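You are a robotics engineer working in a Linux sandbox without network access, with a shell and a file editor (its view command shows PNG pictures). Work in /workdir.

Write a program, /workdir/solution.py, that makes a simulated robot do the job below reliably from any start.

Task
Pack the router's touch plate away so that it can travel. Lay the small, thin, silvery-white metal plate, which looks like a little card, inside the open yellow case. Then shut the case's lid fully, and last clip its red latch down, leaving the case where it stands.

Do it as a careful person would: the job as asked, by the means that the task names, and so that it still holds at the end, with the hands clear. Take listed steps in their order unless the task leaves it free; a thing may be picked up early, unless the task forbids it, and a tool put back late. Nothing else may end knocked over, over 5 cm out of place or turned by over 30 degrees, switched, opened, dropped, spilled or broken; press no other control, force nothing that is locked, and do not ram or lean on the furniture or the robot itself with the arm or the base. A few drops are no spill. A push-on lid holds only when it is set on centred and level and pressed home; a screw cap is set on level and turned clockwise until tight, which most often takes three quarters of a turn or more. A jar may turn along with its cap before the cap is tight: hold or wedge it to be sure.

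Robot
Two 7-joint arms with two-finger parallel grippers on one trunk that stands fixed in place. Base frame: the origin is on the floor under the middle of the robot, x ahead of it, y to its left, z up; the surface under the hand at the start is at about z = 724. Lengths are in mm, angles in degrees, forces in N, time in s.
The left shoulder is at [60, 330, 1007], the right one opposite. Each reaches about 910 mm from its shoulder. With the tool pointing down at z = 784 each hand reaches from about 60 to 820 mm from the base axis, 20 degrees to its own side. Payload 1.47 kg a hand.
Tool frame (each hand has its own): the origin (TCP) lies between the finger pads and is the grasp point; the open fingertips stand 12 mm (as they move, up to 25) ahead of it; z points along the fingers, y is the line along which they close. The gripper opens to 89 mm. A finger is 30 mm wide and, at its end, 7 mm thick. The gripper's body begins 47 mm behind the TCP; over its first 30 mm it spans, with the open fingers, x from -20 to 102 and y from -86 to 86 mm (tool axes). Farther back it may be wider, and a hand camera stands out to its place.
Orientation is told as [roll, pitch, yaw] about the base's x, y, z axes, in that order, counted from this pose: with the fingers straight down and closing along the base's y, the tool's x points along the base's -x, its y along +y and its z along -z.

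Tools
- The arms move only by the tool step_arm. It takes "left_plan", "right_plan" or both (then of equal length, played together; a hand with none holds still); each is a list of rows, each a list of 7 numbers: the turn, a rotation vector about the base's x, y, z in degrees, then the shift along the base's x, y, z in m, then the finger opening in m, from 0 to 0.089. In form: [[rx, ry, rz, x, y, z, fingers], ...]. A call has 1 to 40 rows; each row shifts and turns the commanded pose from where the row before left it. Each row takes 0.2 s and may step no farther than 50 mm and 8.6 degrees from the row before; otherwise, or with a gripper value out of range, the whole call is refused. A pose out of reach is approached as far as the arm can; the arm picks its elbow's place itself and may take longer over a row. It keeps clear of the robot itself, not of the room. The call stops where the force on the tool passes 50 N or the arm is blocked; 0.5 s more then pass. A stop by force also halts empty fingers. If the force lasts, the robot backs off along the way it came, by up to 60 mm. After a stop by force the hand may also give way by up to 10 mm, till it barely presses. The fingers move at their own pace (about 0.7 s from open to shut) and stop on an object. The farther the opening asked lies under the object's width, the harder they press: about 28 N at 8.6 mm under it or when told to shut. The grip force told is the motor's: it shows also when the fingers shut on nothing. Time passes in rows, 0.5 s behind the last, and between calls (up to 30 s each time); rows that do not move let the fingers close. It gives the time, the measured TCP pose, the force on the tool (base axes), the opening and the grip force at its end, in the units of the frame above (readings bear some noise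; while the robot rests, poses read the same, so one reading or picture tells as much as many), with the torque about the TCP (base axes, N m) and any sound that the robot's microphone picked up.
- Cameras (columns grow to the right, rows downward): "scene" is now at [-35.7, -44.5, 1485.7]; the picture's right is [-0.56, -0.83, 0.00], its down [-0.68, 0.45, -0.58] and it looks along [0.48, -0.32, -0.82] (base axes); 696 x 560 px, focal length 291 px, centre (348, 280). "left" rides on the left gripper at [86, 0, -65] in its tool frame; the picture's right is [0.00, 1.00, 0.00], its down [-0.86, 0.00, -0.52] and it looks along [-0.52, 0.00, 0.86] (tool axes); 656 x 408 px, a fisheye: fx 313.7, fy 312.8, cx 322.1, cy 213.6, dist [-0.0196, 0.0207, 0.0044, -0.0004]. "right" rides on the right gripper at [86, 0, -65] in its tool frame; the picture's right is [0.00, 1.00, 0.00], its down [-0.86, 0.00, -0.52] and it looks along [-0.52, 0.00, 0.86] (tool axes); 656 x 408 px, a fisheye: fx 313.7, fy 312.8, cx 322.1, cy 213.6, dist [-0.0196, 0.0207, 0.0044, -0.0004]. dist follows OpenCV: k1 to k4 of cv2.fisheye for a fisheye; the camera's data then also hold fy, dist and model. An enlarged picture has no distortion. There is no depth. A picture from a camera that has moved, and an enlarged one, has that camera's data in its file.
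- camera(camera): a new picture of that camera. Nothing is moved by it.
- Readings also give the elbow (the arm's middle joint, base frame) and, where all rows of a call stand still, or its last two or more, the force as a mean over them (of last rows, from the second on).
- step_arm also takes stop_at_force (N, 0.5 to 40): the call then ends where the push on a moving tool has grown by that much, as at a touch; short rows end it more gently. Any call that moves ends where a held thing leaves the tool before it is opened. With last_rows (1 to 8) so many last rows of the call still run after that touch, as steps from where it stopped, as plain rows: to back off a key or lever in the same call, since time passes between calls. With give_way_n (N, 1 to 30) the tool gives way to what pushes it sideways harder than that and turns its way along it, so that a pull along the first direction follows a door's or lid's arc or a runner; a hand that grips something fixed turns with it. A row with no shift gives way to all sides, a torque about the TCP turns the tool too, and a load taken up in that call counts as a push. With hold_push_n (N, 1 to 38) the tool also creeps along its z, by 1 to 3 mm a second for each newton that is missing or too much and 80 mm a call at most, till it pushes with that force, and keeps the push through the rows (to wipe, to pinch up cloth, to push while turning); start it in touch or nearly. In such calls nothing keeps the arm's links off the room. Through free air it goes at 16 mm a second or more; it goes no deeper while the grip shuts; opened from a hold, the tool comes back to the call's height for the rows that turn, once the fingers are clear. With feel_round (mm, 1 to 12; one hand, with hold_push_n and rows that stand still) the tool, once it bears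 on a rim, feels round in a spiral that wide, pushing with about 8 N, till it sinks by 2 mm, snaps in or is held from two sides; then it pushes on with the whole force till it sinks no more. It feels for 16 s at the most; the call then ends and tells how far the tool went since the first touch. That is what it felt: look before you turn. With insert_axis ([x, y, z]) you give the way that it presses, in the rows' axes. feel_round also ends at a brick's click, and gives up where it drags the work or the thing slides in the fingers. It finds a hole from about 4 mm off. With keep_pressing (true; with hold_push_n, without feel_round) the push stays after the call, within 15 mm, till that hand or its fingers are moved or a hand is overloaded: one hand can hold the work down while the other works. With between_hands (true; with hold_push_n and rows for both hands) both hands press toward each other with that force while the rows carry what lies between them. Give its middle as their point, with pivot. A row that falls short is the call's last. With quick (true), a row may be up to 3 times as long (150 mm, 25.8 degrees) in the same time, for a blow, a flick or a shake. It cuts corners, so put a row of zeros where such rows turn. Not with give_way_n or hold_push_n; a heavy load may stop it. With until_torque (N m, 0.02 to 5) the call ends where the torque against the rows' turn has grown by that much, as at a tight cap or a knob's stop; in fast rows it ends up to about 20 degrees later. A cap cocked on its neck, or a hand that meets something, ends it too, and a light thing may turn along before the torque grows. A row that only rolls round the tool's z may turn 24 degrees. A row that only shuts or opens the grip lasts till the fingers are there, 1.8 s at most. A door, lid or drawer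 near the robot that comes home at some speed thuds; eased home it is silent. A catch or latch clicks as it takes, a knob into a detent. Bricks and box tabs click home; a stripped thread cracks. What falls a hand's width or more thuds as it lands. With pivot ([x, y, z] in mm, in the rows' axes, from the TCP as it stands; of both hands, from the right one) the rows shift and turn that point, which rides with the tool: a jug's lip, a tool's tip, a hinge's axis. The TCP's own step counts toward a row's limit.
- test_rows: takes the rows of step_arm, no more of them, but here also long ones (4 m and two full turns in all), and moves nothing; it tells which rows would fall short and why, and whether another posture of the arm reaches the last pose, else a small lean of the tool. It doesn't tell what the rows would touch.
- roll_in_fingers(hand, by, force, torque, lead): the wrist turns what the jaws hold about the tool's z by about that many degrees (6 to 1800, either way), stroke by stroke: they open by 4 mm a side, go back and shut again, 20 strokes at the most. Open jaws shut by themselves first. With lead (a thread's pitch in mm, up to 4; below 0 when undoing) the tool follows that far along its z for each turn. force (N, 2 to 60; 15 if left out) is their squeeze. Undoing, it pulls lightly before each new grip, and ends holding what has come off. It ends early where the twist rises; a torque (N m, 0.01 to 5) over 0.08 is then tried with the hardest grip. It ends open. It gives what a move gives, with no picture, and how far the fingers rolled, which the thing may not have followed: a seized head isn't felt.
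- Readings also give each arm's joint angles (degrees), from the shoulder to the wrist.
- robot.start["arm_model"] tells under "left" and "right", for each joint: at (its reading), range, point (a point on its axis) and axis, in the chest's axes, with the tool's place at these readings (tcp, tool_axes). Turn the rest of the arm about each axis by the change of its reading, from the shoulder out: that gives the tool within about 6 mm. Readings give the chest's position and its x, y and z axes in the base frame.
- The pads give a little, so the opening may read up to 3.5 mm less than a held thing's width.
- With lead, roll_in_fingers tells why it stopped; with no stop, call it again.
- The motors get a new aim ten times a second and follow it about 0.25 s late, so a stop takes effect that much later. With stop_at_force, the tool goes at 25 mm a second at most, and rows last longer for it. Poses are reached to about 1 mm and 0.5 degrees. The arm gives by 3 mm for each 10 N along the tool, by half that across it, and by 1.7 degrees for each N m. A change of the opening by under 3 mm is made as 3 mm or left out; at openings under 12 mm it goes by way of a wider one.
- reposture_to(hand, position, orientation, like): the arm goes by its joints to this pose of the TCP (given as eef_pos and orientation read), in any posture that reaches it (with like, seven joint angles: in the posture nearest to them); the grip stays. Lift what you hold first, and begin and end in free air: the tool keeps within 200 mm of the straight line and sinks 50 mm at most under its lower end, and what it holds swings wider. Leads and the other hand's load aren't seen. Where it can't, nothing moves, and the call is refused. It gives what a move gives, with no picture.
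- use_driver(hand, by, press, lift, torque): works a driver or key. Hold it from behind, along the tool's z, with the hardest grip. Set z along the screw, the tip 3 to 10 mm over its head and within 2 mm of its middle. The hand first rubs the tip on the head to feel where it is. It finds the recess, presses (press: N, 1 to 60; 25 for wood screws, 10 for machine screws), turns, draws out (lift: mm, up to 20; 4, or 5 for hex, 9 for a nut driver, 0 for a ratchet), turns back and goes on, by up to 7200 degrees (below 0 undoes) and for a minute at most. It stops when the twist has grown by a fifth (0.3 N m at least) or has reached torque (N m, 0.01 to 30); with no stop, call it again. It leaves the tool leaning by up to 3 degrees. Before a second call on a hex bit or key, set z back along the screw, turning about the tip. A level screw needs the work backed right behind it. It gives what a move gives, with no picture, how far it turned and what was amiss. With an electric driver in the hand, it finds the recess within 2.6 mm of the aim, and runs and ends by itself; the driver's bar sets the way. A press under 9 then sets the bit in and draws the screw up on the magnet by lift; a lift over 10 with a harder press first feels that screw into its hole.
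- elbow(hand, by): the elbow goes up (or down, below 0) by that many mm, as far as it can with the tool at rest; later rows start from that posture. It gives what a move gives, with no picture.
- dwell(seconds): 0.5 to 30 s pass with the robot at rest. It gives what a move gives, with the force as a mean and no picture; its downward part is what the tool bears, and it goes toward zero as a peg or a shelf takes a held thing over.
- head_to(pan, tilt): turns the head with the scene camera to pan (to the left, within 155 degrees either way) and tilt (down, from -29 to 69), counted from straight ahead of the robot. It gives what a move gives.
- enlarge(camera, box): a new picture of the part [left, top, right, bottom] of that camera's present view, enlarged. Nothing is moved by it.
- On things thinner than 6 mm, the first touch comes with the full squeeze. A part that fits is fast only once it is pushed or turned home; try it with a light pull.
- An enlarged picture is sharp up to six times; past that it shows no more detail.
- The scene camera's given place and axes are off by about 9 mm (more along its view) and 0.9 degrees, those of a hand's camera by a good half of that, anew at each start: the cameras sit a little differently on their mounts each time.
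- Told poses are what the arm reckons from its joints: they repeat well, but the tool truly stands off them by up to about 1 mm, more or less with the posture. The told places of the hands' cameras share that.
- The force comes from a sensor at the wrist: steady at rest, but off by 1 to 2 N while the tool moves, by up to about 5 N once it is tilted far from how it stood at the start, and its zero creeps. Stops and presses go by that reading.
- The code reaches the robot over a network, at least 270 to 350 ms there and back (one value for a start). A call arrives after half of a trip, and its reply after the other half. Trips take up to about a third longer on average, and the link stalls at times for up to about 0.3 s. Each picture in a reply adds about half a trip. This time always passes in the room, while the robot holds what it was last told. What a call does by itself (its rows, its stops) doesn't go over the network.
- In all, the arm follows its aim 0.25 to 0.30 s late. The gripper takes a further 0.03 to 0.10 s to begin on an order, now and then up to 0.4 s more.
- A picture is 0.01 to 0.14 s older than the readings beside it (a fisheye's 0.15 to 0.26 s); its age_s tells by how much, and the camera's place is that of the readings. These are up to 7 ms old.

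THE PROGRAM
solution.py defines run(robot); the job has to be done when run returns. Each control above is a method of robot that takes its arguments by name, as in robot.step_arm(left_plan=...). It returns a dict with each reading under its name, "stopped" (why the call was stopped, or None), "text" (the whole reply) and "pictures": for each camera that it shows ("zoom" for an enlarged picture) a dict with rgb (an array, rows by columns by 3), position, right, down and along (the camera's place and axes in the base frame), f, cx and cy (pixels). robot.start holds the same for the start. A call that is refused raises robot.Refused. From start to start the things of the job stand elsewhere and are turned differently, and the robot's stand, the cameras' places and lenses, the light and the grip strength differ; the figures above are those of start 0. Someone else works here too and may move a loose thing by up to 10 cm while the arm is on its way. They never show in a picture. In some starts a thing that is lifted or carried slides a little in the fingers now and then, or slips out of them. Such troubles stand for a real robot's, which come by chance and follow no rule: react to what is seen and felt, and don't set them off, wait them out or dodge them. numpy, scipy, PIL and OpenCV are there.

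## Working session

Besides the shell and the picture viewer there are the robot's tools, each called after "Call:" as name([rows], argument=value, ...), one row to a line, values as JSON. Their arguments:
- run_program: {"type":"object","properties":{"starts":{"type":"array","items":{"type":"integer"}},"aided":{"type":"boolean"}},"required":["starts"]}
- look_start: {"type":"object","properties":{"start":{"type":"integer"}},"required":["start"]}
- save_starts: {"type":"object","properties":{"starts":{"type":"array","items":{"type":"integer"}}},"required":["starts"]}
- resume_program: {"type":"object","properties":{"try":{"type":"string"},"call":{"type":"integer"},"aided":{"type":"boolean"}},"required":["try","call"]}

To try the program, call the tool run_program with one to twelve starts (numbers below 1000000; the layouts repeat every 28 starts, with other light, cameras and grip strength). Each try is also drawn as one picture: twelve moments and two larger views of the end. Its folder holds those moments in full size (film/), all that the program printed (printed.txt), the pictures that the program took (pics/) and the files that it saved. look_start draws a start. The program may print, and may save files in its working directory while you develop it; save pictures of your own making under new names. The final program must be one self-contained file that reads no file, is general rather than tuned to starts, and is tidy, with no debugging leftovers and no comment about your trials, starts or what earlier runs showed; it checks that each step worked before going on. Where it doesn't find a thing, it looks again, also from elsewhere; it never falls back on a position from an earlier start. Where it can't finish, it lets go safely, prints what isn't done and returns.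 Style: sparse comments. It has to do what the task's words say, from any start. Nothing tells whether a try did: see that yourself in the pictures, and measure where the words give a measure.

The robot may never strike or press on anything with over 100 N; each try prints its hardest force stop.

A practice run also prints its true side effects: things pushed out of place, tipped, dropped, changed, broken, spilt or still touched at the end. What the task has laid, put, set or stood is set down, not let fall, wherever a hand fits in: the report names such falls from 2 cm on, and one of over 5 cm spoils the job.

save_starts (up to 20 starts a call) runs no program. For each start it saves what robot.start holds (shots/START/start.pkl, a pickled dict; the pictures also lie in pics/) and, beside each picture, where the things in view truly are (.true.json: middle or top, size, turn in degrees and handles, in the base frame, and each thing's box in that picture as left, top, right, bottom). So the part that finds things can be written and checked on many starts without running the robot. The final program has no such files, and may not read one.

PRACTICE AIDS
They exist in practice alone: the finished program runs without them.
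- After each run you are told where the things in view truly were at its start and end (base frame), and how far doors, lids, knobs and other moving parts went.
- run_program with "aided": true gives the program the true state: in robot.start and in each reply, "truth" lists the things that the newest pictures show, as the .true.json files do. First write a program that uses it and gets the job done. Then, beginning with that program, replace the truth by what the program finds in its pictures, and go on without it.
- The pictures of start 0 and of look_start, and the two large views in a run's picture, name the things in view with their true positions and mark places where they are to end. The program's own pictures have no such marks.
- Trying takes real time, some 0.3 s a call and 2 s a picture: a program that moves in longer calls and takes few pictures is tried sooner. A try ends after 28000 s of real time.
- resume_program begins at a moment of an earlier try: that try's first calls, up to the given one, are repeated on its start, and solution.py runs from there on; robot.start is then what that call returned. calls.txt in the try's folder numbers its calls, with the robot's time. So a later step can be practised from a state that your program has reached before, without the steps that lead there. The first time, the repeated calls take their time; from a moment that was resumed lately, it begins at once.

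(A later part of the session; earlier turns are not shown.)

Call:
run_program(starts=[9,12,13,14,15,16,17,18,19,20,21,22], aided=true)

```text
start 9: the program ran to its end; ended at 813 s after 294 calls; force stops 0; side effects: touch plate was dropped, not set down; aluminium touch plate was let fall 6 cm into its place; picture: runs/022_start9/film.png
truly, at the start (base frame, mm): aluminium touch plate middle [233.0, -246.0, 725.0], turned -179.0 degrees; yellow case top [593.0, -303.0, 728.0], turned 90.0 degrees; tool case lid middle [593.0, -431.0, 853.0], turned to 105.0 degrees (shut 0.0, open 105.0); red case latch middle [593.0, -438.0, 956.0], turned to 80.0 degrees (shut 0.0, open 80.0); blast gate middle [447.0, -760.0, 1152.0], slid to 0.0 (shut 0.0, open 68.0)
truly, at the end (base frame, mm): tool case lid middle [595.0, -300.0, 820.0], turned to -0.0 degrees (shut 0.0, open 105.0); red case latch middle [594.0, -217.0, 778.0], turned to -0.0 degrees (shut 0.0, open 80.0); blast gate middle [447.0, -760.0, 1152.0], slid to 0.0 (shut 0.0, open 68.0); Z minus button middle [520.0, 450.0, 782.0], slid to -0.0 (shut 0.0, open 3.0); Probe button middle [520.0, 408.0, 782.0], slid to -0.0 (shut 0.0, open 3.0); Reset button middle [520.0, 372.0, 782.0], slid to -0.0 (shut 0.0, open 3.0); X plus button middle [548.0, 486.0, 782.0], slid to -0.0 (shut 0.0, open 3.0); extractor switch middle [288.0, -645.0, 665.0], slid to -0.0 (shut 0.0, open 30.0); Park button middle [548.0, 408.0, 782.0], slid to -0.0 (shut 0.0, open 3.0)
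truly, parts that move: tool case lid turns from 0 (shut) to 105 (open) degrees: 105 at the start, -0 to 105 on the way, -0 at the end; red case latch turns from 0 (shut) to 80 (open) degrees: 80 at the start, -0 to 80 on the way, -0 at the end; blast gate slides from 0 (shut) to 68 (open) mm: 0 at the start, 0 to 0 on the way, 0 at the end; Y minus button slides from 0 (shut) to 3 (open) mm: -0 at the start, -0 to -0 on the way, -0 at the end; Z minus button slides from 0 (shut) to 3 (open) mm: -0 at the start, -0 to -0 on the way, -0 at the end; Probe button slides from 0 (shut) to 3 (open) mm: -0 at the start, -0 to -0 on the way, -0 at the end; Reset button slides from 0 (shut) to 3 (open) mm: -0 at the start, -0 to -0 on the way, -0 at the end; X plus button slides from 0 (shut) to 3 (open) mm: -0 at the start, -0 to -0 on the way, -0 at the end
50, 4, 89, 12, 11, 118] r p=[592.5, -408.5, 776.1] F=[1.4, -0.6, -0.4] w=0.0 J=[-10, 30, -6, 112, 44, 46, 38]   
   t=792 step l p=[564.1, -151.8, 835.4] F=[0.4, 0.7, -0.5] w=0.0 J=[40, 37, 4, 100, 13, 12, 117]   
   t=798 step l p=[219.7, 176.4, 1075.0] F=[0.3, 0.2, 0.0] w=0.0 J=[42, -51, 1, 139, 1, 92, 128]   
   t=801 repo l p=[215.5, 485.5, 1074.4] F=[-0.2, 0.0, -0.1] w=0.0 J=[-45, -51, 0, 139, 0, 92, 75]   
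   t=803 step l p=[215.9, 485.2, 1074.3] F=[-0.2, -0.3, -0.1] w=88.8 J=[-45, -51, 0, 139, 0, 92, 75]   
   t=805 step r p=[582.3, -437.5, 838.6] F=[1.4, -0.4, -0.5] w=0.0 J=[-12, 23, -10, 112, 39, 53, 41]   
   t=809 step r p=[275.0, -374.3, 1072.8] F=[0.9, -0.5, 0.0] w=0.0 J=[-12, -52, 0, 140, 0, 92, 75]   
   t=811 repo r p=[215.7, -485.7, 1073.5] F=[1.2, -0.3, 0.1] w=0.0 J=[-45, -51, 0, 139, 0, 92, 75]   
   t=813 step r p=[215.7, -485.8, 1073.5] F=[1.1, -0.4, 0.1] w=88.8 J=[-45, -51, 0, 139, 0, 92, 75]   
Done: plate in the case, lid shut, latch clipped.
real 1782 cpu 325

start 12: the program ran to its end; ended at 396 s after 158 calls; force stops 0; side effects: none; picture: runs/022_start12/film.png
truly, at the start (base frame, mm): aluminium touch plate middle [276.0, 66.0, 725.0], turned 111.0 degrees; yellow case top [349.0, -139.0, 728.0], turned 175.0 degrees; tool case lid middle [477.0, -150.0, 853.0], turned to 105.0 degrees (shut 0.0, open 105.0); red case latch middle [484.0, -151.0, 956.0], turned to 80.0 degrees (shut 0.0, open 80.0); orange-ringed surfacing router bit middle [495.0, 110.0, 755.0], turned 180.0 degrees; stick battery middle [565.0, 115.0, 770.0], turned -90.0 degrees; green-ringed dovetail router bit middle [495.0, 140.0, 757.0], turned 180.0 degrees; control box plug middle [600.0, 0.0, 774.0], turned -180.0 degrees; blue-ringed ball router bit middle [495.0, 170.0, 760.0], turned 180.0 degrees; yellow tool case middle [346.0, -139.0, 755.0], turned 175.0 degrees; yellow-ringed vee router bit middle [495.0, 200.0, 759.0], turned 180.0 degrees
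truly, at the end (base frame, mm): tool case lid middle [345.0, -139.0, 820.0], turned to -0.0 degrees (shut 0.0, open 105.0); red case latch middle [262.0, -135.0, 778.0], turned to -0.0 degrees (shut 0.0, open 80.0); Y minus button middle [520.0, 515.0, 782.0], slid to -0.0 (shut 0.0, open 3.0); Z minus button middle [520.0, 450.0, 782.0], slid to -0.0 (shut 0.0, open 3.0); Probe button middle [520.0, 408.0, 782.0], slid to -0.0 (shut 0.0, open 3.0); Reset button middle [520.0, 372.0, 782.0], slid to -0.0 (shut 0.0, open 3.0); X plus button middle [548.0, 486.0, 782.0], slid to -0.0 (shut 0.0, open 3.0); extractor switch middle [288.0, -645.0, 665.0], slid to -0.0 (shut 0.0, open 30.0); X minus button middle [548.0, 544.0, 782.0], slid to -0.0 (shut 0.0, open 3.0); Park button middle [548.0, 408.0, 782.0], slid to -0.0 (shut 0.0, open 3.0)
truly, parts that move: tool case lid turns from 0 (shut) to 105 (open) degrees: 105 at the start, -0 to 105 on the way, -0 at the end; red case latch turns from 0 (shut) to 80 (open) degrees: 80 at the start, -0 to 80 on the way, -0 at the end; Y minus button slides from 0 (shut) to 3 (open) mm: -0 at the start, -0 to -0 on the way, -0 at the end; Z minus button slides from 0 (shut) to 3 (open) mm: -0 at the start, -0 to -0 on the way, -0 at the end; Probe button slides from 0 (shut) to 3 (open) mm: -0 at the start, -0 to -0 on the way, -0 at the end; Reset button slides from 0 (shut) to 3 (open) mm: -0 at the start, -0 to -0 on the way, -0 at the end; X plus button slides from 0 (shut) to 3 (open) mm: -0 at the start, -0 to -0 on the way, -0 at the end; X minus button slides from 0 (shut) to 3 (open) mm: -0 at the start, -0 to -0 on the way, -0 at the end
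3, -100]   | case [345.0, -139.0, 728.0] 177.0 tilt 0 lid -0.0 latch -0.0 plate [333.0, -126.0, 729.0] 88.0 0
   t=374 step r p=[224.6, -102.6, 846.1] F=[-1.2, -0.5, -0.7] w=0.0 J=[53, -14, 11, 152, -15, 57, -105]   
   t=377 step r p=[188.7, -152.3, 1074.1] F=[0.0, -0.2, 0.2] w=0.0 J=[56, -51, -1, 139, -1, 92, -123]   
   t=382 repo r p=[215.7, -485.7, 1074.4] F=[0.0, 0.1, 0.3] w=0.0 J=[-45, -51, 0, 139, 0, 92, 75]   
   t=384 step r p=[215.8, -485.6, 1074.4] F=[0.1, 0.1, 0.0] w=88.4 J=[-45, -51, 0, 139, 0, 92, 75]   
   t=386 step l p=[483.7, -120.0, 834.2] F=[0.8, -0.5, -0.4] w=0.0 J=[39, 46, -4, 74, 33, 75, 15]   
   t=391 step l p=[210.2, 170.1, 1073.6] F=[0.1, -0.1, -0.6] w=0.0 J=[45, -51, 1, 139, 1, 92, 38]   
   t=394 repo l p=[215.0, 485.8, 1074.2] F=[-0.3, 0.2, 0.2] w=0.0 J=[-45, -51, 0, 139, 0, 92, 75]   
   t=396 step l p=[215.3, 485.8, 1074.2] F=[0.4, -0.4, -0.2] w=88.4 J=[-45, -51, 0, 139, 0, 92, 75]   
Done: plate in the case, lid shut, latch clipped.
real 1016 cpu 117

start 13: the program ran to its end; ended at 385 s after 151 calls; force stops 0; side effects: none; picture: runs/022_start13/film.png
truly, at the start (base frame, mm): aluminium touch plate middle [449.0, -133.0, 725.0], turned -14.0 degrees; yellow case top [624.0, -188.0, 728.0], turned 68.0 degrees; tool case lid middle [576.0, -307.0, 853.0], turned to 105.0 degrees (shut 0.0, open 105.0); red case latch middle [573.0, -313.0, 956.0], turned to 80.0 degrees (shut 0.0, open 80.0); blast gate middle [447.0, -760.0, 1152.0], slid to 0.0 (shut 0.0, open 68.0); orange-ringed surfacing router bit middle [495.0, 110.0, 755.0], turned 180.0 degrees; green-ringed dovetail router bit middle [495.0, 140.0, 757.0], turned 180.0 degrees; stick battery middle [565.0, 115.0, 770.0], turned -90.0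 degrees; blue-ringed ball router bit middle [495.0, 170.0, 760.0], turned 180.0 degrees; control box plug middle [600.0, 0.0, 774.0], turned -180.0 degrees; yellow-ringed vee router bit middle [495.0, 200.0, 759.0], turned 180.0 degrees; beech bit block middle [495.0, 170.0, 739.0], turned -180.0 degrees; red-ringed straight router bit middle [495.0, 230.0, 761.0], turned 180.0 degrees; control box cord middle [576.0, 156.0, 740.0]; router plug middle [686.0, 0.0, 774.0], turned -180.0 degrees
truly, at the end (base frame, mm): tool case lid middle [624.0, -184.0, 820.0], turned to -0.0 degrees (shut 0.0, open 105.0); red case latch middle [659.0, -109.0, 778.0], turned to 0.0 degrees (shut 0.0, open 80.0); blast gate middle [447.0, -760.0, 1152.0], slid to 0.0 (shut 0.0, open 68.0); Y minus button middle [520.0, 515.0, 782.0], slid to -0.0 (shut 0.0, open 3.0); Z minus button middle [520.0, 450.0, 782.0], slid to -0.0 (shut 0.0, open 3.0); Probe button middle [520.0, 408.0, 782.0], slid to -0.0 (shut 0.0, open 3.0); Reset button middle [520.0, 372.0, 782.0], slid to -0.0 (shut 0.0, open 3.0); X plus button middle [548.0, 486.0, 782.0], slid to -0.0 (shut 0.0, open 3.0); extractor switch middle [288.0, -645.0, 665.0], slid to -0.0 (shut 0.0, open 30.0); X minus button middle [548.0, 544.0, 782.0], slid to -0.0 (shut 0.0, open 3.0); Park button middle [548.0, 408.0, 782.0], slid to -0.0 (shut 0.0, open 3.0)
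truly, parts that move: tool case lid turns from 0 (shut) to 105 (open) degrees: 105 at the start, -0 to 105 on the way, -0 at the end; red case latch turns from 0 (shut) to 80 (open) degrees: 80 at the start, 0 to 80 on the way, 0 at the end; blast gate slides from 0 (shut) to 68 (open) mm: 0 at the start, 0 to 0 on the way, 0 at the end; Y minus button slides from 0 (shut) to 3 (open) mm: -0 at the start, -0 to -0 on the way, -0 at the end; Z minus button slides from 0 (shut) to 3 (open) mm: -0 at the start, -0 to -0 on the way, -0 at the end; Probe button slides from 0 (shut) to 3 (open) mm: -0 at the start, -0 to -0 on the way, -0 at the end; Reset button slides from 0 (shut) to 3 (open) mm: -0 at the start, -0 to -0 on the way, -0 at the end; X plus button slides from 0 (shut) to 3 (open) mm: -0 at the start, -0 to -0 on the way, -0 at the end
0, 122, 53, 34, 70]   | case [625.0, -183.0, 728.0] 65.0 tilt 0 lid -0.0 latch 0.0 plate [619.0, -165.0, 729.0] -55.0 0
   t=365 step l p=[660.9, -66.2, 847.9] F=[-0.2, 0.3, -0.3] w=0.0 J=[33, 50, -2, 67, 10, 53, 91]   
   t=370 step l p=[244.3, 208.3, 1075.6] F=[0.1, 0.1, -0.2] w=0.0 J=[34, -51, 0, 139, 0, 92, 98]   
   t=373 repo l p=[214.9, 486.1, 1074.2] F=[-0.3, -0.1, -0.5] w=0.0 J=[-45, -51, 0, 139, 0, 92, 75]   
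   t=375 step l p=[215.2, 485.7, 1074.2] F=[-0.1, -0.2, -0.7] w=88.8 J=[-45, -51, 0, 139, 0, 92, 75]   
   t=377 step r p=[566.9, -310.5, 839.2] F=[0.5, 0.3, 0.8] w=0.0 J=[9, 14, -15, 125, 44, 41, 76]   
   t=381 step r p=[279.8, -322.4, 1073.7] F=[0.6, 0.3, 1.3] w=0.0 J=[5, -52, -2, 140, -2, 92, 118]   
   t=383 repo r p=[215.2, -485.5, 1073.6] F=[0.7, 0.2, 0.8] w=0.0 J=[-45, -51, 0, 139, 0, 92, 75]   
   t=385 step r p=[215.1, -485.5, 1073.6] F=[0.5, 0.5, 0.7] w=88.8 J=[-45, -51, 0, 139, 0, 92, 75]   
Done: plate in the case, lid shut, latch clipped.
real 969 cpu 101

start 14: the program ran to its end; ended at 266 s after 112 calls; force stops 0; side effects: none; picture: runs/022_start14/film.png
truly, at the start (base frame, mm): aluminium touch plate middle [408.0, 85.0, 725.0], turned -179.0 degrees; yellow case top [554.0, -179.0, 728.0], turned -86.0 degrees; tool case lid middle [545.0, -51.0, 853.0], turned to 105.0 degrees (shut 0.0, open 105.0); red case latch middle [544.0, -44.0, 956.0], turned to 80.0 degrees (shut 0.0, open 80.0); orange-ringed surfacing router bit middle [545.0, 160.0, 755.0], turned 180.0 degrees
truly, at the end (base frame, mm): tool case lid middle [553.0, -183.0, 820.0], turned to -0.0 degrees (shut 0.0, open 105.0); red case latch middle [560.0, -266.0, 778.0], turned to -0.0 degrees (shut 0.0, open 80.0); blast gate middle [497.0, -710.0, 1152.0], slid to 0.0 (shut 0.0, open 68.0); extractor switch middle [338.0, -595.0, 665.0], slid to -0.0 (shut 0.0, open 30.0)
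truly, parts that move: tool case lid turns from 0 (shut) to 105 (open) degrees: 105 at the start, -0 to 105 on the way, -0 at the end; red case latch turns from 0 (shut) to 80 (open) degrees: 80 at the start, -0 to 80 on the way, -0 at the end; blast gate slides from 0 (shut) to 68 (open) mm: 0 at the start, 0 to 0 on the way, 0 at the end; extractor switch slides from 0 (shut) to 30 (open) mm: -0 at the start, -0 to -0 on the way, -0 at the end; program dial turns from 0 (shut) to 180 (open) degrees: 0 at the start, 0 to 0 on the way, 0 at the end; pliers handle turns from -14 (shut) to 8 (open) degrees: 0 at the start, 0 to 0 on the way, 0 at the end
0.0 J=[36, 42, -4, 94, 42, 44, 69] r p=[558.6, -299.1, 779.9] F=[-0.1, -0.2, -0.1] w=0.0 J=[1, 20, -1, 128, 37, 28, 52]   
   t=246 step r p=[547.9, -318.0, 846.3] F=[0.0, -0.3, 0.0] w=0.0 J=[1, 10, -5, 130, 30, 36, 58]   
   t=250 step r p=[280.3, -323.9, 1074.1] F=[0.1, -0.6, -0.2] w=0.0 J=[-1, -51, 2, 139, 1, 92, 84]   
   t=252 repo r p=[214.7, -486.0, 1073.9] F=[-0.2, -0.3, 0.1] w=0.0 J=[-45, -51, 0, 139, 0, 92, 75]   
   t=254 step r p=[215.1, -485.6, 1073.8] F=[0.1, -0.2, -0.1] w=88.8 J=[-45, -51, 0, 139, 0, 92, 75]   
   t=256 step l p=[553.4, -42.4, 832.5] F=[0.6, 0.4, -0.1] w=0.0 J=[34, 34, -6, 96, 39, 50, 71]   
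   t=261 step l p=[235.8, 197.7, 1074.1] F=[-0.5, 0.7, 0.6] w=0.0 J=[38, -52, 0, 139, 0, 92, 104]   
   t=264 repo l p=[215.2, 485.4, 1074.0] F=[0.0, 0.1, 0.1] w=0.0 J=[-45, -52, 0, 139, 0, 92, 75]   
   t=265 step l p=[215.3, 485.7, 1073.9] F=[0.2, 0.2, 0.2] w=88.8 J=[-45, -51, 0, 139, 0, 92, 75]   
Done: plate in the case, lid shut, latch clipped.
real 720 cpu 59

start 15: the program ran to its end; ended at 278 s after 117 calls; force stops 0; side effects: none; picture: runs/022_start15/film.png
truly, at the start (base frame, mm): aluminium touch plate middle [358.0, 38.0, 725.0], turned 144.0 degrees; yellow case top [374.0, -167.0, 728.0], turned -33.0 degrees; tool case lid middle [267.0, -97.0, 853.0], turned to 105.0 degrees (shut 0.0, open 105.0); red case latch middle [261.0, -93.0, 956.0], turned to 80.0 degrees (shut 0.0, open 80.0); yellow tool case middle [377.0, -169.0, 755.0], turned -33.0 degrees; pencil middle [459.0, -316.0, 728.0], turned 180.0 degrees
truly, at the end (base frame, mm): tool case lid middle [376.0, -165.0, 820.0], turned to -0.0 degrees (shut 0.0, open 105.0); blast gate middle [447.0, -760.0, 1152.0], slid to 0.0 (shut 0.0, open 68.0); Y minus button middle [520.0, 515.0, 782.0], slid to -0.0 (shut 0.0, open 3.0); Z minus button middle [520.0, 450.0, 782.0], slid to -0.0 (shut 0.0, open 3.0); Probe button middle [520.0, 408.0, 782.0], slid to -0.0 (shut 0.0, open 3.0); Reset button middle [520.0, 372.0, 782.0], slid to -0.0 (shut 0.0, open 3.0); X plus button middle [548.0, 486.0, 782.0], slid to -0.0 (shut 0.0, open 3.0); extractor switch middle [288.0, -645.0, 665.0], slid to -0.0 (shut 0.0, open 30.0); X minus button middle [548.0, 544.0, 782.0], slid to -0.0 (shut 0.0, open 3.0); Park button middle [548.0, 408.0, 782.0],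 slid to -0.0 (shut 0.0, open 3.0)
truly, parts that move: tool case lid turns from 0 (shut) to 105 (open) degrees: 105 at the start, -0 to 105 on the way, -0 at the end; red case latch turns from 0 (shut) to 80 (open) degrees: 80 at the start, -0 to 80 on the way, -0 at the end; Y minus button slides from 0 (shut) to 3 (open) mm: -0 at the start, -0 to -0 on the way, -0 at the end; Z minus button slides from 0 (shut) to 3 (open) mm: -0 at the start, -0 to -0 on the way, -0 at the end; Probe button slides from 0 (shut) to 3 (open) mm: -0 at the start, -0 to -0 on the way, -0 at the end; Reset button slides from 0 (shut) to 3 (open) mm: -0 at the start, -0 to -0 on the way, -0 at the end; X plus button slides from 0 (shut) to 3 (open) mm: -0 at the start, -0 to -0 on the way, -0 at the end; X minus button slides from 0 (shut) to 3 (open) mm: -0 at the start, -0 to -0 on the way, -0 at the end
66, 38]   | case [376.0, -168.0, 728.0] -33.0 tilt 0 lid -0.0 latch -0.0 plate [396.0, -179.0, 729.0] 147.0 0
   t=257 step r p=[507.0, -235.9, 839.5] F=[-0.4, -1.1, -0.6] w=0.0 J=[9, 26, -2, 103, 10, 77, 39]   
   t=260 step r p=[275.3, -285.0, 1073.3] F=[-0.3, -0.3, -0.6] w=0.0 J=[10, -51, 1, 139, 1, 92, 47]   
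   t=263 repo r p=[215.1, -485.6, 1073.6] F=[0.3, -0.1, -0.5] w=0.0 J=[-45, -51, 0, 139, 0, 92, 75]   
   t=265 step r p=[215.5, -485.2, 1073.6] F=[0.0, -0.3, -0.8] w=88.8 J=[-45, -52, 0, 139, 0, 92, 75]   
   t=267 step l p=[270.0, -75.0, 837.1] F=[-0.3, -0.1, -0.2] w=0.0 J=[53, 2, 4, 150, -40, 2, -115]   
   t=271 step l p=[161.1, 134.4, 1075.4] F=[-0.2, 0.0, 0.0] w=0.0 J=[64, -51, -1, 139, -1, 92, -148]   
   t=276 repo l p=[216.0, 485.8, 1074.1] F=[-0.3, 0.1, -0.3] w=0.0 J=[-46, -51, 0, 139, 0, 92, 75]   
   t=278 step l p=[216.1, 485.7, 1074.0] F=[-0.4, 0.1, -0.2] w=88.8 J=[-45, -51, 0, 139, 0, 92, 75]   
Done: plate in the case, lid shut, latch clipped.
real 736 cpu 58

start 16: the program ran to its end; ended at 334 s after 146 calls; force stops 1, the hardest at 50 N; side effects: none; picture: runs/022_start16/film.png
truly, at the start (base frame, mm): aluminium touch plate middle [423.0, -46.0, 725.0], turned 15.0 degrees; yellow case top [562.0, -254.0, 728.0], turned 72.0 degrees; tool case lid middle [522.0, -376.0, 853.0], turned to 105.0 degrees (shut 0.0, open 105.0); red case latch middle [520.0, -383.0, 956.0], turned to 80.0 degrees (shut 0.0, open 80.0); blast gate middle [447.0, -760.0, 1152.0], slid to 0.0 (shut 0.0, open 68.0); orange-ringed surfacing router bit middle [495.0, 110.0, 755.0], turned 180.0 degrees
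truly, at the end (base frame, mm): tool case lid middle [563.0, -251.0, 820.0], turned to -0.0 degrees (shut 0.0, open 105.0); red case latch middle [589.0, -172.0, 778.0], turned to -0.0 degrees (shut 0.0, open 80.0); Probe button middle [520.0, 408.0, 782.0], slid to -0.0 (shut 0.0, open 3.0); Reset button middle [520.0, 372.0, 782.0], slid to -0.0 (shut 0.0, open 3.0); extractor switch middle [288.0, -645.0, 665.0], slid to -0.0 (shut 0.0, open 30.0); Park button middle [548.0, 408.0, 782.0], slid to -0.0 (shut 0.0, open 3.0)
truly, parts that move: tool case lid turns from 0 (shut) to 105 (open) degrees: 105 at the start, -0 to 105 on the way, -0 at the end; red case latch turns from 0 (shut) to 80 (open) degrees: 80 at the start, -0 to 80 on the way, -0 at the end; blast gate slides from 0 (shut) to 68 (open) mm: 0 at the start, 0 to 0 on the way, 0 at the end; Y minus button slides from 0 (shut) to 3 (open) mm: -0 at the start, -0 to -0 on the way, -0 at the end; Z minus button slides from 0 (shut) to 3 (open) mm: -0 at the start, -0 to -0 on the way, -0 at the end; Probe button slides from 0 (shut) to 3 (open) mm: -0 at the start, -0 to -0 on the way, -0 at the end; Reset button slides from 0 (shut) to 3 (open) mm: -0 at the start, -0 to -0 on the way, -0 at the end; X plus button slides from 0 (shut) to 3 (open) mm: -0 at the start, -0 to -0 on the way, -0 at the end
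7, 63, 3, 52, 5, 63, 108] r p=[535.7, -355.8, 774.8] F=[-0.3, -0.4, -0.1] w=0.0 J=[-8, 30, -7, 110, 34, 62, 76]   
   t=314 step l p=[602.1, -133.4, 851.8] F=[0.2, 0.0, -0.3] w=0.0 J=[37, 57, 3, 50, 5, 70, 108]   
   t=320 step l p=[226.6, 185.7, 1074.0] F=[0.2, -0.1, 0.1] w=0.0 J=[38, -52, 2, 140, 1, 92, 110]   
   t=322 repo l p=[215.3, 485.8, 1074.2] F=[0.3, -0.3, 0.0] w=0.0 J=[-45, -51, 0, 139, 0, 92, 75]   
   t=324 step l p=[215.6, 485.6, 1074.3] F=[0.4, -0.2, 0.1] w=88.8 J=[-45, -51, 0, 139, 0, 92, 75]   
   t=326 step r p=[546.7, -391.0, 834.1] F=[-0.3, -0.1, -0.2] w=0.0 J=[-10, 27, -9, 104, 31, 72, 78]   
   t=330 step r p=[278.0, -357.6, 1073.0] F=[-0.8, -0.3, -0.3] w=0.0 J=[-8, -51, 0, 139, 0, 92, 106]   
   t=332 repo r p=[215.3, -485.6, 1073.8] F=[-0.2, -0.3, 0.4] w=0.0 J=[-45, -51, 0, 139, 0, 92, 75]   
   t=334 step r p=[215.2, -485.8, 1073.8] F=[-0.2, -0.1, 0.4] w=88.8 J=[-45, -51, 0, 139, 0, 92, 75]   
Done: plate in the case, lid shut, latch clipped.
real 886 cpu 72

start 17: the program ran to its end; ended at 264 s after 115 calls; force stops 0; side effects: none; picture: runs/022_start17/film.png
truly, at the start (base frame, mm): aluminium touch plate middle [331.0, 208.0, 725.0], turned 34.0 degrees; yellow case top [309.0, -43.0, 728.0], turned 45.0 degrees; tool case lid middle [219.0, -134.0, 853.0], turned to 105.0 degrees (shut 0.0, open 105.0); red case latch middle [214.0, -139.0, 956.0], turned to 80.0 degrees (shut 0.0, open 80.0); orange-ringed surfacing router bit middle [495.0, 210.0, 755.0], turned 180.0 degrees; green-ringed dovetail router bit middle [495.0, 240.0, 757.0], turned 180.0 degrees; stick battery middle [565.0, 215.0, 770.0], turned -90.0 degrees; blue-ringed ball router bit middle [495.0, 270.0, 760.0], turned 180.0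 degrees; control box plug middle [600.0, 100.0, 774.0], turned 180.0 degrees; yellow-ringed vee router bit middle [495.0, 300.0, 759.0], turned 180.0 degrees; yellow tool case middle [311.0, -41.0, 755.0], turned 45.0 degrees; beech bit block middle [495.0, 270.0, 739.0], turned 180.0 degrees; red-ringed straight router bit middle [495.0, 330.0, 761.0], turned 180.0 degrees
truly, at the end (base frame, mm): tool case lid middle [312.0, -41.0, 820.0], turned to -0.0 degrees (shut 0.0, open 105.0); red case latch middle [367.0, 21.0, 778.0], turned to -0.0 degrees (shut 0.0, open 80.0); extractor switch middle [288.0, -545.0, 665.0], slid to -0.0 (shut 0.0, open 30.0); Reset button middle [520.0, 472.0, 782.0], slid to -0.0 (shut 0.0, open 3.0); Probe button middle [520.0, 508.0, 782.0], slid to -0.0 (shut 0.0, open 3.0); Z minus button middle [520.0, 550.0, 782.0], slid to -0.0 (shut 0.0, open 3.0); program dial middle [536.0, 424.0, 788.0], turned to 0.0 degrees (shut 0.0, open 180.0); Y minus button middle [520.0, 615.0, 782.0], slid to -0.0 (shut 0.0, open 3.0); Hold button middle [548.0, 472.0, 782.0], slid to -0.0 (shut 0.0, open 3.0); Park button middle [548.0, 508.0, 782.0], slid to -0.0 (shut 0.0, open 3.0); red-ringed straight router bit middle [495.0, 330.0, 761.0], turned 180.0 degrees
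truly, parts that move: tool case lid turns from 0 (shut) to 105 (open) degrees: 105 at the start, -0 to 105 on the way, -0 at the end; red case latch turns from 0 (shut) to 80 (open) degrees: 80 at the start, -0 to 80 on the way, -0 at the end; Reset button slides from 0 (shut) to 3 (open) mm: -0 at the start, -0 to -0 on the way, -0 at the end; Probe button slides from 0 (shut) to 3 (open) mm: -0 at the start, -0 to -0 on the way, -0 at the end; Z minus button slides from 0 (shut) to 3 (open) mm: -0 at the start, -0 to -0 on the way, -0 at the end; program dial turns from 0 (shut) to 180 (open) degrees: 0 at the start, 0 to 0 on the way, 0 at the end; Y minus button slides from 0 (shut) to 3 (open) mm: -0 at the start, -0 to -0 on the way, -0 at the end; Hold button slides from 0 (shut) to 3 (open) mm: -0 at the start, -0 to -0 on the way, -0 at the end
14, -9, 137, 54, 36, 63] r p=[248.7, -123.1, 779.1] F=[0.3, -0.1, -0.3] w=0.0 J=[43, -12, -3, 168, 50, 27, 128]   
   t=246 step l p=[401.6, 78.1, 836.5] F=[-0.4, -0.2, 0.0] w=0.0 J=[39, 4, -13, 138, 42, 44, 71]   
   t=249 step l p=[236.7, 199.5, 1074.4] F=[-0.1, 0.0, -0.2] w=0.0 J=[32, -52, 2, 139, 2, 92, 110]   
   t=252 repo l p=[215.0, 485.5, 1074.1] F=[0.0, -0.2, 0.0] w=0.0 J=[-45, -51, 0, 139, 0, 92, 75]   
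   t=254 step l p=[215.5, 485.3, 1074.2] F=[-0.1, -0.2, -0.2] w=88.8 J=[-45, -51, 0, 139, 0, 92, 75]   
   t=256 step r p=[259.8, -147.3, 844.4] F=[0.2, -0.1, -0.2] w=0.0 J=[33, -30, -4, 168, 29, 44, 141]   
   t=259 step r p=[274.2, -281.6, 1073.4] F=[0.0, 0.2, 0.6] w=0.0 J=[10, -51, 2, 139, 1, 92, 144]   
   t=262 repo r p=[215.7, -485.6, 1074.0] F=[-0.2, -0.1, 0.2] w=0.0 J=[-45, -51, 0, 139, 0, 92, 75]   
   t=264 step r p=[215.6, -485.8, 1074.0] F=[-0.1, 0.3, 0.3] w=88.8 J=[-45, -51, 0, 139, 0, 92, 75]   
Done: plate in the case, lid shut, latch clipped.
real 734 cpu 61

start 18: the program ran to its end; ended at 312 s after 131 calls; force stops 0; side effects: none; picture: runs/022_start18/film.png
truly, at the start (base frame, mm): aluminium touch plate middle [325.0, 227.0, 725.0], turned -136.0 degrees; yellow case top [304.0, -13.0, 728.0], turned 74.0 degrees; tool case lid middle [269.0, -136.0, 853.0], turned to 105.0 degrees (shut 0.0, open 105.0); red case latch middle [267.0, -143.0, 956.0], turned to 80.0 degrees (shut 0.0, open 80.0); orange-ringed surfacing router bit middle [495.0, 210.0, 755.0], turned 180.0 degrees; pencil middle [403.0, -216.0, 728.0], turned 180.0 degrees; green-ringed dovetail router bit middle [495.0, 240.0, 757.0], turned 180.0 degrees; yellow tool case middle [305.0, -10.0, 755.0], turned 74.0 degrees; stick battery middle [565.0, 215.0, 770.0], turned -90.0 degrees; control box plug middle [600.0, 100.0, 774.0], turned 180.0 degrees; blue-ringed ball router bit middle [495.0, 270.0, 760.0], turned 180.0 degrees; yellow-ringed vee router bit middle [495.0, 300.0, 759.0], turned 180.0 degrees
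truly, at the end (base frame, mm): tool case lid middle [305.0, -11.0, 820.0], turned to -0.0 degrees (shut 0.0, open 105.0); red case latch middle [325.0, 69.0, 778.0], turned to -0.0 degrees (shut 0.0, open 80.0); blast gate middle [447.0, -660.0, 1152.0], slid to 0.0 (shut 0.0, open 68.0); extractor switch middle [288.0, -545.0, 665.0], slid to -0.0 (shut 0.0, open 30.0); Reset button middle [520.0, 472.0, 782.0], slid to -0.0 (shut 0.0, open 3.0); Probe button middle [520.0, 508.0, 782.0], slid to -0.0 (shut 0.0, open 3.0); Z minus button middle [520.0, 550.0, 782.0], slid to -0.0 (shut 0.0, open 3.0); program dial middle [536.0, 424.0, 788.0], turned to 0.0 degrees (shut 0.0, open 180.0); Y minus button middle [520.0, 615.0, 782.0], slid to -0.0 (shut 0.0, open 3.0); Hold button middle [548.0, 472.0, 782.0], slid to -0.0 (shut 0.0, open 3.0); Park button middle [548.0, 508.0, 782.0], slid to -0.0 (shut 0.0, open 3.0); red-ringed straight router bit middle [495.0, 330.0, 761.0], turned 180.0 degrees
truly, parts that move: tool case lid turns from 0 (shut) to 105 (open) degrees: 105 at the start, -0 to 105 on the way, -0 at the end; red case latch turns from 0 (shut) to 80 (open) degrees: 80 at the start, 0 to 80 on the way, -0 at the end; Reset button slides from 0 (shut) to 3 (open) mm: -0 at the start, -0 to -0 on the way, -0 at the end; Probe button slides from 0 (shut) to 3 (open) mm: -0 at the start, -0 to -0 on the way, -0 at the end; Z minus button slides from 0 (shut) to 3 (open) mm: -0 at the start, -0 to -0 on the way, -0 at the end; program dial turns from 0 (shut) to 180 (open) degrees: 0 at the start, 0 to 0 on the way, 0 at the end; Y minus button slides from 0 (shut) to 3 (open) mm: -0 at the start, -0 to -0 on the way, -0 at the end; Hold button slides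 from 0 (shut) to 3 (open) mm: -0 at the start, -0 to -0 on the way, -0 at the end
8, 160, 62, 34, 82]   | case [305.0, -10.0, 728.0] 76.0 tilt 0 lid -0.0 latch -0.0 plate [322.0, -3.0, 729.0] 166.0 0
   t=294 step l p=[367.0, 125.8, 836.4] F=[0.8, -0.4, 0.0] w=0.0 J=[30, 6, -11, 135, 32, 61, 78]   
   t=297 step l p=[243.2, 208.7, 1073.5] F=[0.1, -0.6, -0.1] w=0.0 J=[30, -52, 2, 139, 2, 92, 112]   
   t=300 repo l p=[215.8, 486.1, 1073.9] F=[0.3, -0.3, -0.1] w=0.0 J=[-45, -51, 0, 139, 0, 92, 75]   
   t=302 step l p=[216.1, 485.9, 1073.9] F=[0.3, -0.5, 0.0] w=88.8 J=[-45, -51, 0, 139, 0, 92, 75]   
   t=304 step r p=[299.7, -152.9, 834.5] F=[0.1, 0.5, 0.2] w=0.0 J=[46, -19, -28, 162, 35, 42, 100]   
   t=307 step r p=[235.4, -198.4, 1073.7] F=[0.0, 0.0, 0.1] w=0.0 J=[33, -52, 2, 140, 2, 92, 143]   
   t=310 repo r p=[215.3, -485.7, 1073.6] F=[-0.2, 0.1, 0.0] w=0.0 J=[-45, -51, 0, 139, 0, 92, 75]   
   t=312 step r p=[215.7, -485.3, 1073.6] F=[-0.1, 0.3, 0.2] w=88.8 J=[-45, -51, 0, 139, 0, 92, 75]   
Done: plate in the case, lid shut, latch clipped.
real 856 cpu 87

start 19: the program ran to its end; ended at 346 s after 137 calls; force stops 0; side effects: none; picture: runs/022_start19/film.png
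truly, at the start (base frame, mm): aluminium touch plate middle [307.0, 72.0, 725.0], turned -5.0 degrees; yellow case top [510.0, -210.0, 728.0], turned -70.0 degrees; tool case lid middle [466.0, -90.0, 853.0], turned to 105.0 degrees (shut 0.0, open 105.0); red case latch middle [463.0, -83.0, 956.0], turned to 80.0 degrees (shut 0.0, open 80.0)
truly, at the end (base frame, mm): tool case lid middle [510.0, -210.0, 820.0], turned to -0.0 degrees (shut 0.0, open 105.0); red case latch middle [540.0, -287.0, 778.0], turned to -0.0 degrees (shut 0.0, open 80.0); blast gate middle [447.0, -710.0, 1152.0], slid to 0.0 (shut 0.0, open 68.0); Z minus button middle [520.0, 500.0, 782.0], slid to -0.0 (shut 0.0, open 3.0); Probe button middle [520.0, 458.0, 782.0], slid to -0.0 (shut 0.0, open 3.0); Reset button middle [520.0, 422.0, 782.0], slid to -0.0 (shut 0.0, open 3.0); extractor switch middle [288.0, -595.0, 665.0], slid to -0.0 (shut 0.0, open 30.0); Y minus button middle [520.0, 565.0, 782.0], slid to -0.0 (shut 0.0, open 3.0); Park button middle [548.0, 458.0, 782.0], slid to -0.0 (shut 0.0, open 3.0); program dial middle [536.0, 374.0, 788.0], turned to 0.0 degrees (shut 0.0, open 180.0); X plus button middle [548.0, 536.0, 782.0], slid to -0.0 (shut 0.0, open 3.0); Hold button middle [548.0, 422.0, 782.0], slid to -0.0 (shut 0.0, open 3.0)
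truly, parts that move: tool case lid turns from 0 (shut) to 105 (open) degrees: 105 at the start, -0 to 105 on the way, -0 at the end; red case latch turns from 0 (shut) to 80 (open) degrees: 80 at the start, -0 to 80 on the way, -0 at the end; Z minus button slides from 0 (shut) to 3 (open) mm: -0 at the start, -0 to -0 on the way, -0 at the end; Probe button slides from 0 (shut) to 3 (open) mm: -0 at the start, -0 to -0 on the way, -0 at the end; Reset button slides from 0 (shut) to 3 (open) mm: -0 at the start, -0 to -0 on the way, -0 at the end; Y minus button slides from 0 (shut) to 3 (open) mm: -0 at the start, -0 to -0 on the way, -0 at the end; Park button slides from 0 (shut) to 3 (open) mm: -0 at the start, -0 to -0 on the way, -0 at the end; program dial turns from 0 (shut) to 180 (open) degrees: 0 at the start, 0 to 0 on the way, 0 at the end
29, 25, 28, 46]   | case [511.0, -212.0, 728.0] -69.0 tilt 0 lid -0.0 latch -0.0 plate [512.0, -218.0, 729.0] 51.0 0
   t=327 step r p=[540.2, -330.6, 849.9] F=[-0.4, 0.2, 0.3] w=0.0 J=[0, 8, -3, 129, 20, 38, 49]   
   t=331 step r p=[279.5, -329.4, 1073.8] F=[-0.2, 0.3, -0.1] w=0.0 J=[-2, -52, 1, 140, 1, 92, 67]   
   t=333 repo r p=[215.0, -486.0, 1073.7] F=[-0.2, 0.7, 0.4] w=0.0 J=[-45, -52, 0, 139, 0, 92, 75]   
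   t=335 step r p=[215.3, -485.7, 1073.6] F=[-0.5, 0.8, 0.5] w=88.8 J=[-45, -52, 0, 140, 0, 92, 75]   
   t=337 step l p=[458.8, -82.1, 838.7] F=[-1.1, 0.0, -0.4] w=0.0 J=[49, 19, -3, 123, 35, 18, 126]   
   t=341 step l p=[213.4, 172.0, 1073.3] F=[-0.7, 0.0, 0.2] w=0.0 J=[48, -51, -1, 139, -1, 92, 159]   
   t=344 repo l p=[215.5, 485.7, 1074.0] F=[-0.9, 0.0, 0.0] w=0.0 J=[-45, -51, 0, 139, 0, 92, 75]   
   t=346 step l p=[215.5, 485.7, 1073.9] F=[-0.8, -0.3, -0.2] w=88.8 J=[-45, -52, 0, 139, 0, 92, 75]   
Done: plate in the case, lid shut, latch clipped.
real 900 cpu 86

start 20: the program ran to its end; ended at 274 s after 114 calls; force stops 0; side effects: none; picture: runs/022_start20/film.png
truly, at the start (base frame, mm): aluminium touch plate middle [292.0, -186.0, 725.0], turned 73.0 degrees; yellow case top [528.0, -84.0, 728.0], turned 110.0 degrees; tool case lid middle [571.0, -205.0, 853.0], turned to 105.0 degrees (shut 0.0, open 105.0); red case latch middle [574.0, -211.0, 956.0], turned to 80.0 degrees (shut 0.0, open 80.0); orange-ringed surfacing router bit middle [495.0, 210.0, 755.0], turned 180.0 degrees; control box plug middle [600.0, 100.0, 774.0], turned -180.0 degrees; green-ringed dovetail router bit middle [495.0, 240.0, 757.0], turned 180.0 degrees; stick battery middle [565.0, 215.0, 770.0], turned -90.0 degrees; blue-ringed ball router bit middle [495.0, 270.0, 760.0], turned 180.0 degrees; blast gate middle [447.0, -660.0, 1152.0], slid to 0.0 (shut 0.0, open 68.0); yellow-ringed vee router bit middle [495.0, 300.0, 759.0], turned 180.0 degrees; yellow tool case middle [527.0, -81.0, 755.0], turned 110.0 degrees; beech bit block middle [495.0, 270.0, 739.0], turned -180.0 degrees; red-ringed straight router bit middle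 [495.0, 330.0, 761.0], turned 180.0 degrees
truly, at the end (base frame, mm): tool case lid middle [530.0, -81.0, 820.0], turned to -0.0 degrees (shut 0.0, open 105.0); red case latch middle [501.0, -3.0, 778.0], turned to 0.0 degrees (shut 0.0, open 80.0); blast gate middle [447.0, -660.0, 1152.0], slid to 0.0 (shut 0.0, open 68.0); extractor switch middle [288.0, -545.0, 665.0], slid to -0.0 (shut 0.0, open 30.0); Reset button middle [520.0, 472.0, 782.0], slid to -0.0 (shut 0.0, open 3.0); Probe button middle [520.0, 508.0, 782.0], slid to -0.0 (shut 0.0, open 3.0); Z minus button middle [520.0, 550.0, 782.0], slid to -0.0 (shut 0.0, open 3.0); program dial middle [536.0, 424.0, 788.0], turned to 0.0 degrees (shut 0.0, open 180.0); Y minus button middle [520.0, 615.0, 782.0], slid to -0.0 (shut 0.0, open 3.0); Hold button middle [548.0, 472.0, 782.0], slid to -0.0 (shut 0.0, open 3.0); Park button middle [548.0, 508.0, 782.0], slid to -0.0 (shut 0.0, open 3.0); red-ringed straight router bit middle [495.0, 330.0, 761.0], turned 180.0 degrees
truly, parts that move: tool case lid turns from 0 (shut) to 105 (open) degrees: 105 at the start, -0 to 105 on the way, -0 at the end; red case latch turns from 0 (shut) to 80 (open) degrees: 80 at the start, 0 to 80 on the way, 0 at the end; blast gate slides from 0 (shut) to 68 (open) mm: 0 at the start, 0 to 0 on the way, 0 at the end; Reset button slides from 0 (shut) to 3 (open) mm: -0 at the start, -0 to -0 on the way, -0 at the end; Probe button slides from 0 (shut) to 3 (open) mm: -0 at the start, -0 to -0 on the way, -0 at the end; Z minus button slides from 0 (shut) to 3 (open) mm: -0 at the start, -0 to -0 on the way, -0 at the end; program dial turns from 0 (shut) to 180 (open) degrees: 0 at the start, 0 to 0 on the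 way, 0 at the end; Y minus button slides from 0 (shut) to 3 (open) mm: -0 at the start, -0 to -0 on the way, -0 at the end
108, 35, 52, 22]   | case [529.0, -79.0, 728.0] 111.0 tilt 0 lid -0.0 latch 0.0 plate [512.0, -72.0, 729.0] 21.0 0
   t=252 step l p=[501.5, 41.3, 849.0] F=[-0.3, -0.8, -0.7] w=0.0 J=[30, 19, -1, 113, 17, 50, 129]   
   t=257 step l p=[242.8, 209.1, 1074.2] F=[-0.1, -0.6, -0.1] w=0.0 J=[29, -51, 2, 139, 2, 92, 142]   
   t=261 repo l p=[215.4, 485.1, 1074.3] F=[-0.2, -0.5, -0.1] w=0.0 J=[-45, -51, 0, 139, 0, 92, 75]   
   t=263 step l p=[215.4, 485.2, 1074.3] F=[0.1, -0.6, 0.1] w=88.8 J=[-45, -51, 0, 139, 0, 92, 75]   
   t=265 step r p=[579.2, -209.3, 836.2] F=[-0.2, 0.5, -0.7] w=0.0 J=[11, 26, -8, 105, 32, 60, 25]   
   t=269 step r p=[274.1, -280.2, 1073.1] F=[0.1, 0.2, -0.8] w=0.0 J=[12, -52, 0, 140, 1, 92, 52]   
   t=271 repo r p=[215.0, -485.6, 1074.0] F=[0.2, 0.2, -0.3] w=0.0 J=[-45, -51, 0, 139, 0, 92, 75]   
   t=273 step r p=[215.4, -485.2, 1074.0] F=[0.1, 0.3, -0.2] w=88.8 J=[-45, -51, 0, 139, 0, 92, 75]   
Done: plate in the case, lid shut, latch clipped.
real 745 cpu 57

start 21: the program ran to its end; ended at 271 s after 111 calls; force stops 0; side effects: none; picture: runs/022_start21/film.png
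truly, at the start (base frame, mm): aluminium touch plate middle [390.0, 217.0, 725.0], turned 138.0 degrees; yellow case top [468.0, -24.0, 728.0], turned -27.0 degrees; tool case lid middle [354.0, 35.0, 853.0], turned to 105.0 degrees (shut 0.0, open 105.0); red case latch middle [348.0, 38.0, 956.0], turned to 80.0 degrees (shut 0.0, open 80.0); yellow tool case middle [471.0, -25.0, 755.0], turned -27.0 degrees; pencil middle [420.0, -216.0, 728.0], turned 180.0 degrees; orange-ringed surfacing router bit middle [495.0, 210.0, 755.0], turned 180.0 degrees
truly, at the end (base frame, mm): tool case lid middle [470.0, -24.0, 820.0], turned to -0.0 degrees (shut 0.0, open 105.0); extractor switch middle [288.0, -545.0, 665.0], slid to -0.0 (shut 0.0, open 30.0); Reset button middle [520.0, 472.0, 782.0], slid to -0.0 (shut 0.0, open 3.0); Probe button middle [520.0, 508.0, 782.0], slid to -0.0 (shut 0.0, open 3.0); Z minus button middle [520.0, 550.0, 782.0], slid to -0.0 (shut 0.0, open 3.0); program dial middle [536.0, 424.0, 788.0], turned to 0.0 degrees (shut 0.0, open 180.0); Y minus button middle [520.0, 615.0, 782.0], slid to -0.0 (shut 0.0, open 3.0); Hold button middle [548.0, 472.0, 782.0], slid to -0.0 (shut 0.0, open 3.0); Park button middle [548.0, 508.0, 782.0], slid to -0.0 (shut 0.0, open 3.0)
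truly, parts that move: tool case lid turns from 0 (shut) to 105 (open) degrees: 105 at the start, -0 to 105 on the way, -0 at the end; red case latch turns from 0 (shut) to 80 (open) degrees: 80 at the start, -0 to 80 on the way, -0 at the end; Reset button slides from 0 (shut) to 3 (open) mm: -0 at the start, -0 to -0 on the way, -0 at the end; Probe button slides from 0 (shut) to 3 (open) mm: -0 at the start, -0 to -0 on the way, -0 at the end; Z minus button slides from 0 (shut) to 3 (open) mm: -0 at the start, -0 to -0 on the way, -0 at the end; program dial turns from 0 (shut) to 180 (open) degrees: 0 at the start, 0 to 0 on the way, 0 at the end; Y minus button slides from 0 (shut) to 3 (open) mm: -0 at the start, -0 to -0 on the way, -0 at the end; Hold button slides from 0 (shut) to 3 (open) mm: -0 at the start, -0 to -0 on the way, -0 at the end
 42, 58, 12]   | case [470.0, -26.0, 728.0] -27.0 tilt 0 lid -0.0 latch -0.0 plate [496.0, -41.0, 729.0] 152.0 0
   t=248 step r p=[587.3, -116.1, 836.5] F=[-1.3, 0.1, 0.7] w=0.0 J=[17, 34, -7, 95, 38, 66, 14]   
   t=252 step r p=[263.2, -247.1, 1072.3] F=[-0.5, -0.1, -0.8] w=0.0 J=[20, -52, 1, 140, 1, 92, 45]   
   t=255 repo r p=[215.0, -486.2, 1074.0] F=[-0.4, 0.4, -0.3] w=0.0 J=[-45, -51, 0, 139, 0, 92, 75]   
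   t=257 step r p=[215.3, -485.9, 1074.0] F=[-0.4, 0.0, -0.3] w=88.8 J=[-45, -51, 0, 139, 0, 92, 75]   
   t=258 step l p=[353.4, 17.6, 805.7] F=[-0.6, 0.5, 0.0] w=0.0 J=[32, 7, 22, 143, -67, 33, -99]   
   t=263 step l p=[153.3, 130.9, 1074.1] F=[-0.3, -0.4, 0.2] w=0.0 J=[54, -52, 6, 139, 5, 92, -154]   
   t=269 repo l p=[215.2, 485.3, 1074.0] F=[-0.2, -0.2, -0.4] w=0.0 J=[-45, -51, 0, 139, 0, 92, 75]   
   t=271 step l p=[215.2, 485.3, 1073.9] F=[-0.2, -0.4, -0.5] w=88.8 J=[-45, -51, 0, 139, 0, 92, 75]   
Done: plate in the case, lid shut, latch clipped.
real 727 cpu 60

start 22: the program ran to its end; ended at 320 s after 130 calls; force stops 0; side effects: none; picture: runs/022_start22/film.png
truly, at the start (base frame, mm): aluminium touch plate middle [341.0, 260.0, 725.0], turned -67.0 degrees; yellow case top [300.0, 128.0, 728.0], turned 166.0 degrees; tool case lid middle [425.0, 97.0, 853.0], turned to 105.0 degrees (shut 0.0, open 105.0); red case latch middle [431.0, 96.0, 956.0], turned to 80.0 degrees (shut 0.0, open 80.0); yellow-ringed vee router bit middle [495.0, 250.0, 759.0], turned 180.0 degrees; program dial middle [536.0, 374.0, 788.0], turned to 0.0 degrees (shut 0.0, open 180.0); red-ringed straight router bit middle [495.0, 280.0, 761.0], turned 180.0 degrees; blue-ringed ball router bit middle [495.0, 220.0, 760.0], turned 180.0 degrees; Reset button middle [520.0, 422.0, 782.0], slid to -0.0 (shut 0.0, open 3.0); control box plug middle [600.0, 50.0, 774.0], turned -180.0 degrees
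truly, at the end (base frame, mm): tool case lid middle [292.0, 130.0, 820.0], turned to -0.0 degrees (shut 0.0, open 105.0); red case latch middle [212.0, 152.0, 778.0], turned to -0.0 degrees (shut 0.0, open 80.0); Z minus button middle [520.0, 500.0, 782.0], slid to -0.0 (shut 0.0, open 3.0); Probe button middle [520.0, 458.0, 782.0], slid to -0.0 (shut 0.0, open 3.0); Reset button middle [520.0, 422.0, 782.0], slid to -0.0 (shut 0.0, open 3.0); Y minus button middle [520.0, 565.0, 782.0], slid to -0.0 (shut 0.0, open 3.0); extractor switch middle [288.0, -595.0, 665.0], slid to -0.0 (shut 0.0, open 30.0); Park button middle [548.0, 458.0, 782.0], slid to -0.0 (shut 0.0, open 3.0); program dial middle [536.0, 374.0, 788.0], turned to 0.0 degrees (shut 0.0, open 180.0); X plus button middle [548.0, 536.0, 782.0], slid to -0.0 (shut 0.0, open 3.0); pencil middle [388.0, -266.0, 728.0], turned 180.0 degrees; Hold button middle [548.0, 422.0, 782.0], slid to -0.0 (shut 0.0, open 3.0)
truly, parts that move: tool case lid turns from 0 (shut) to 105 (open) degrees: 105 at the start, -0 to 105 on the way, -0 at the end; red case latch turns from 0 (shut) to 80 (open) degrees: 80 at the start, -0 to 80 on the way, -0 at the end; program dial turns from 0 (shut) to 180 (open) degrees: 0 at the start, 0 to 0 on the way, 0 at the end; Reset button slides from 0 (shut) to 3 (open) mm: -0 at the start, -0 to -0 on the way, -0 at the end; Z minus button slides from 0 (shut) to 3 (open) mm: -0 at the start, -0 to -0 on the way, -0 at the end; Probe button slides from 0 (shut) to 3 (open) mm: -0 at the start, -0 to -0 on the way, -0 at the end; Y minus button slides from 0 (shut) to 3 (open) mm: -0 at the start, -0 to -0 on the way, -0 at the end; Park button slides from 0 (shut) to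 3 (open) mm: -0 at the start, -0 to -0 on the way, -0 at the end
 -18, 15, 171, -21, 40, -109] r p=[396.0, 99.0, 775.0] F=[0.5, -0.3, 0.3] w=0.0 J=[47, 34, -5, 104, 37, 54, 31]   
   t=299 step l p=[165.2, 132.9, 846.2] F=[-0.3, -1.6, 0.1] w=0.0 J=[63, -30, 15, 165, -12, 57, -114]   
   t=302 step l p=[165.7, 136.9, 1074.3] F=[0.1, -1.1, 0.2] w=0.0 J=[64, -51, -2, 139, -1, 92, -134]   
   t=307 repo l p=[215.7, 485.3, 1073.7] F=[0.0, -0.2, 0.0] w=0.0 J=[-46, -51, 0, 139, 0, 92, 75]   
   t=308 step l p=[215.7, 485.3, 1074.1] F=[0.1, -0.3, 0.0] w=88.9 J=[-46, -51, 0, 139, 0, 92, 74]   
   t=310 step r p=[422.4, 80.2, 838.2] F=[0.4, 0.0, -0.1] w=0.0 J=[45, 29, -6, 101, 33, 63, 33]   
   t=315 step r p=[204.2, -165.0, 1073.1] F=[0.1, -0.2, -0.1] w=0.0 J=[48, -51, 1, 140, 1, 92, 61]   
   t=318 repo r p=[215.2, -485.7, 1073.6] F=[0.9, -0.2, 0.0] w=0.0 J=[-45, -51, 0, 139, 0, 92, 75]   
   t=320 step r p=[215.5, -485.8, 1074.0] F=[0.7, -0.4, 0.0] w=88.9 J=[-45, -51, 0, 139, 0, 92, 75]   
Done: plate in the case, lid shut, latch clipped.
real 821 cpu 86
```

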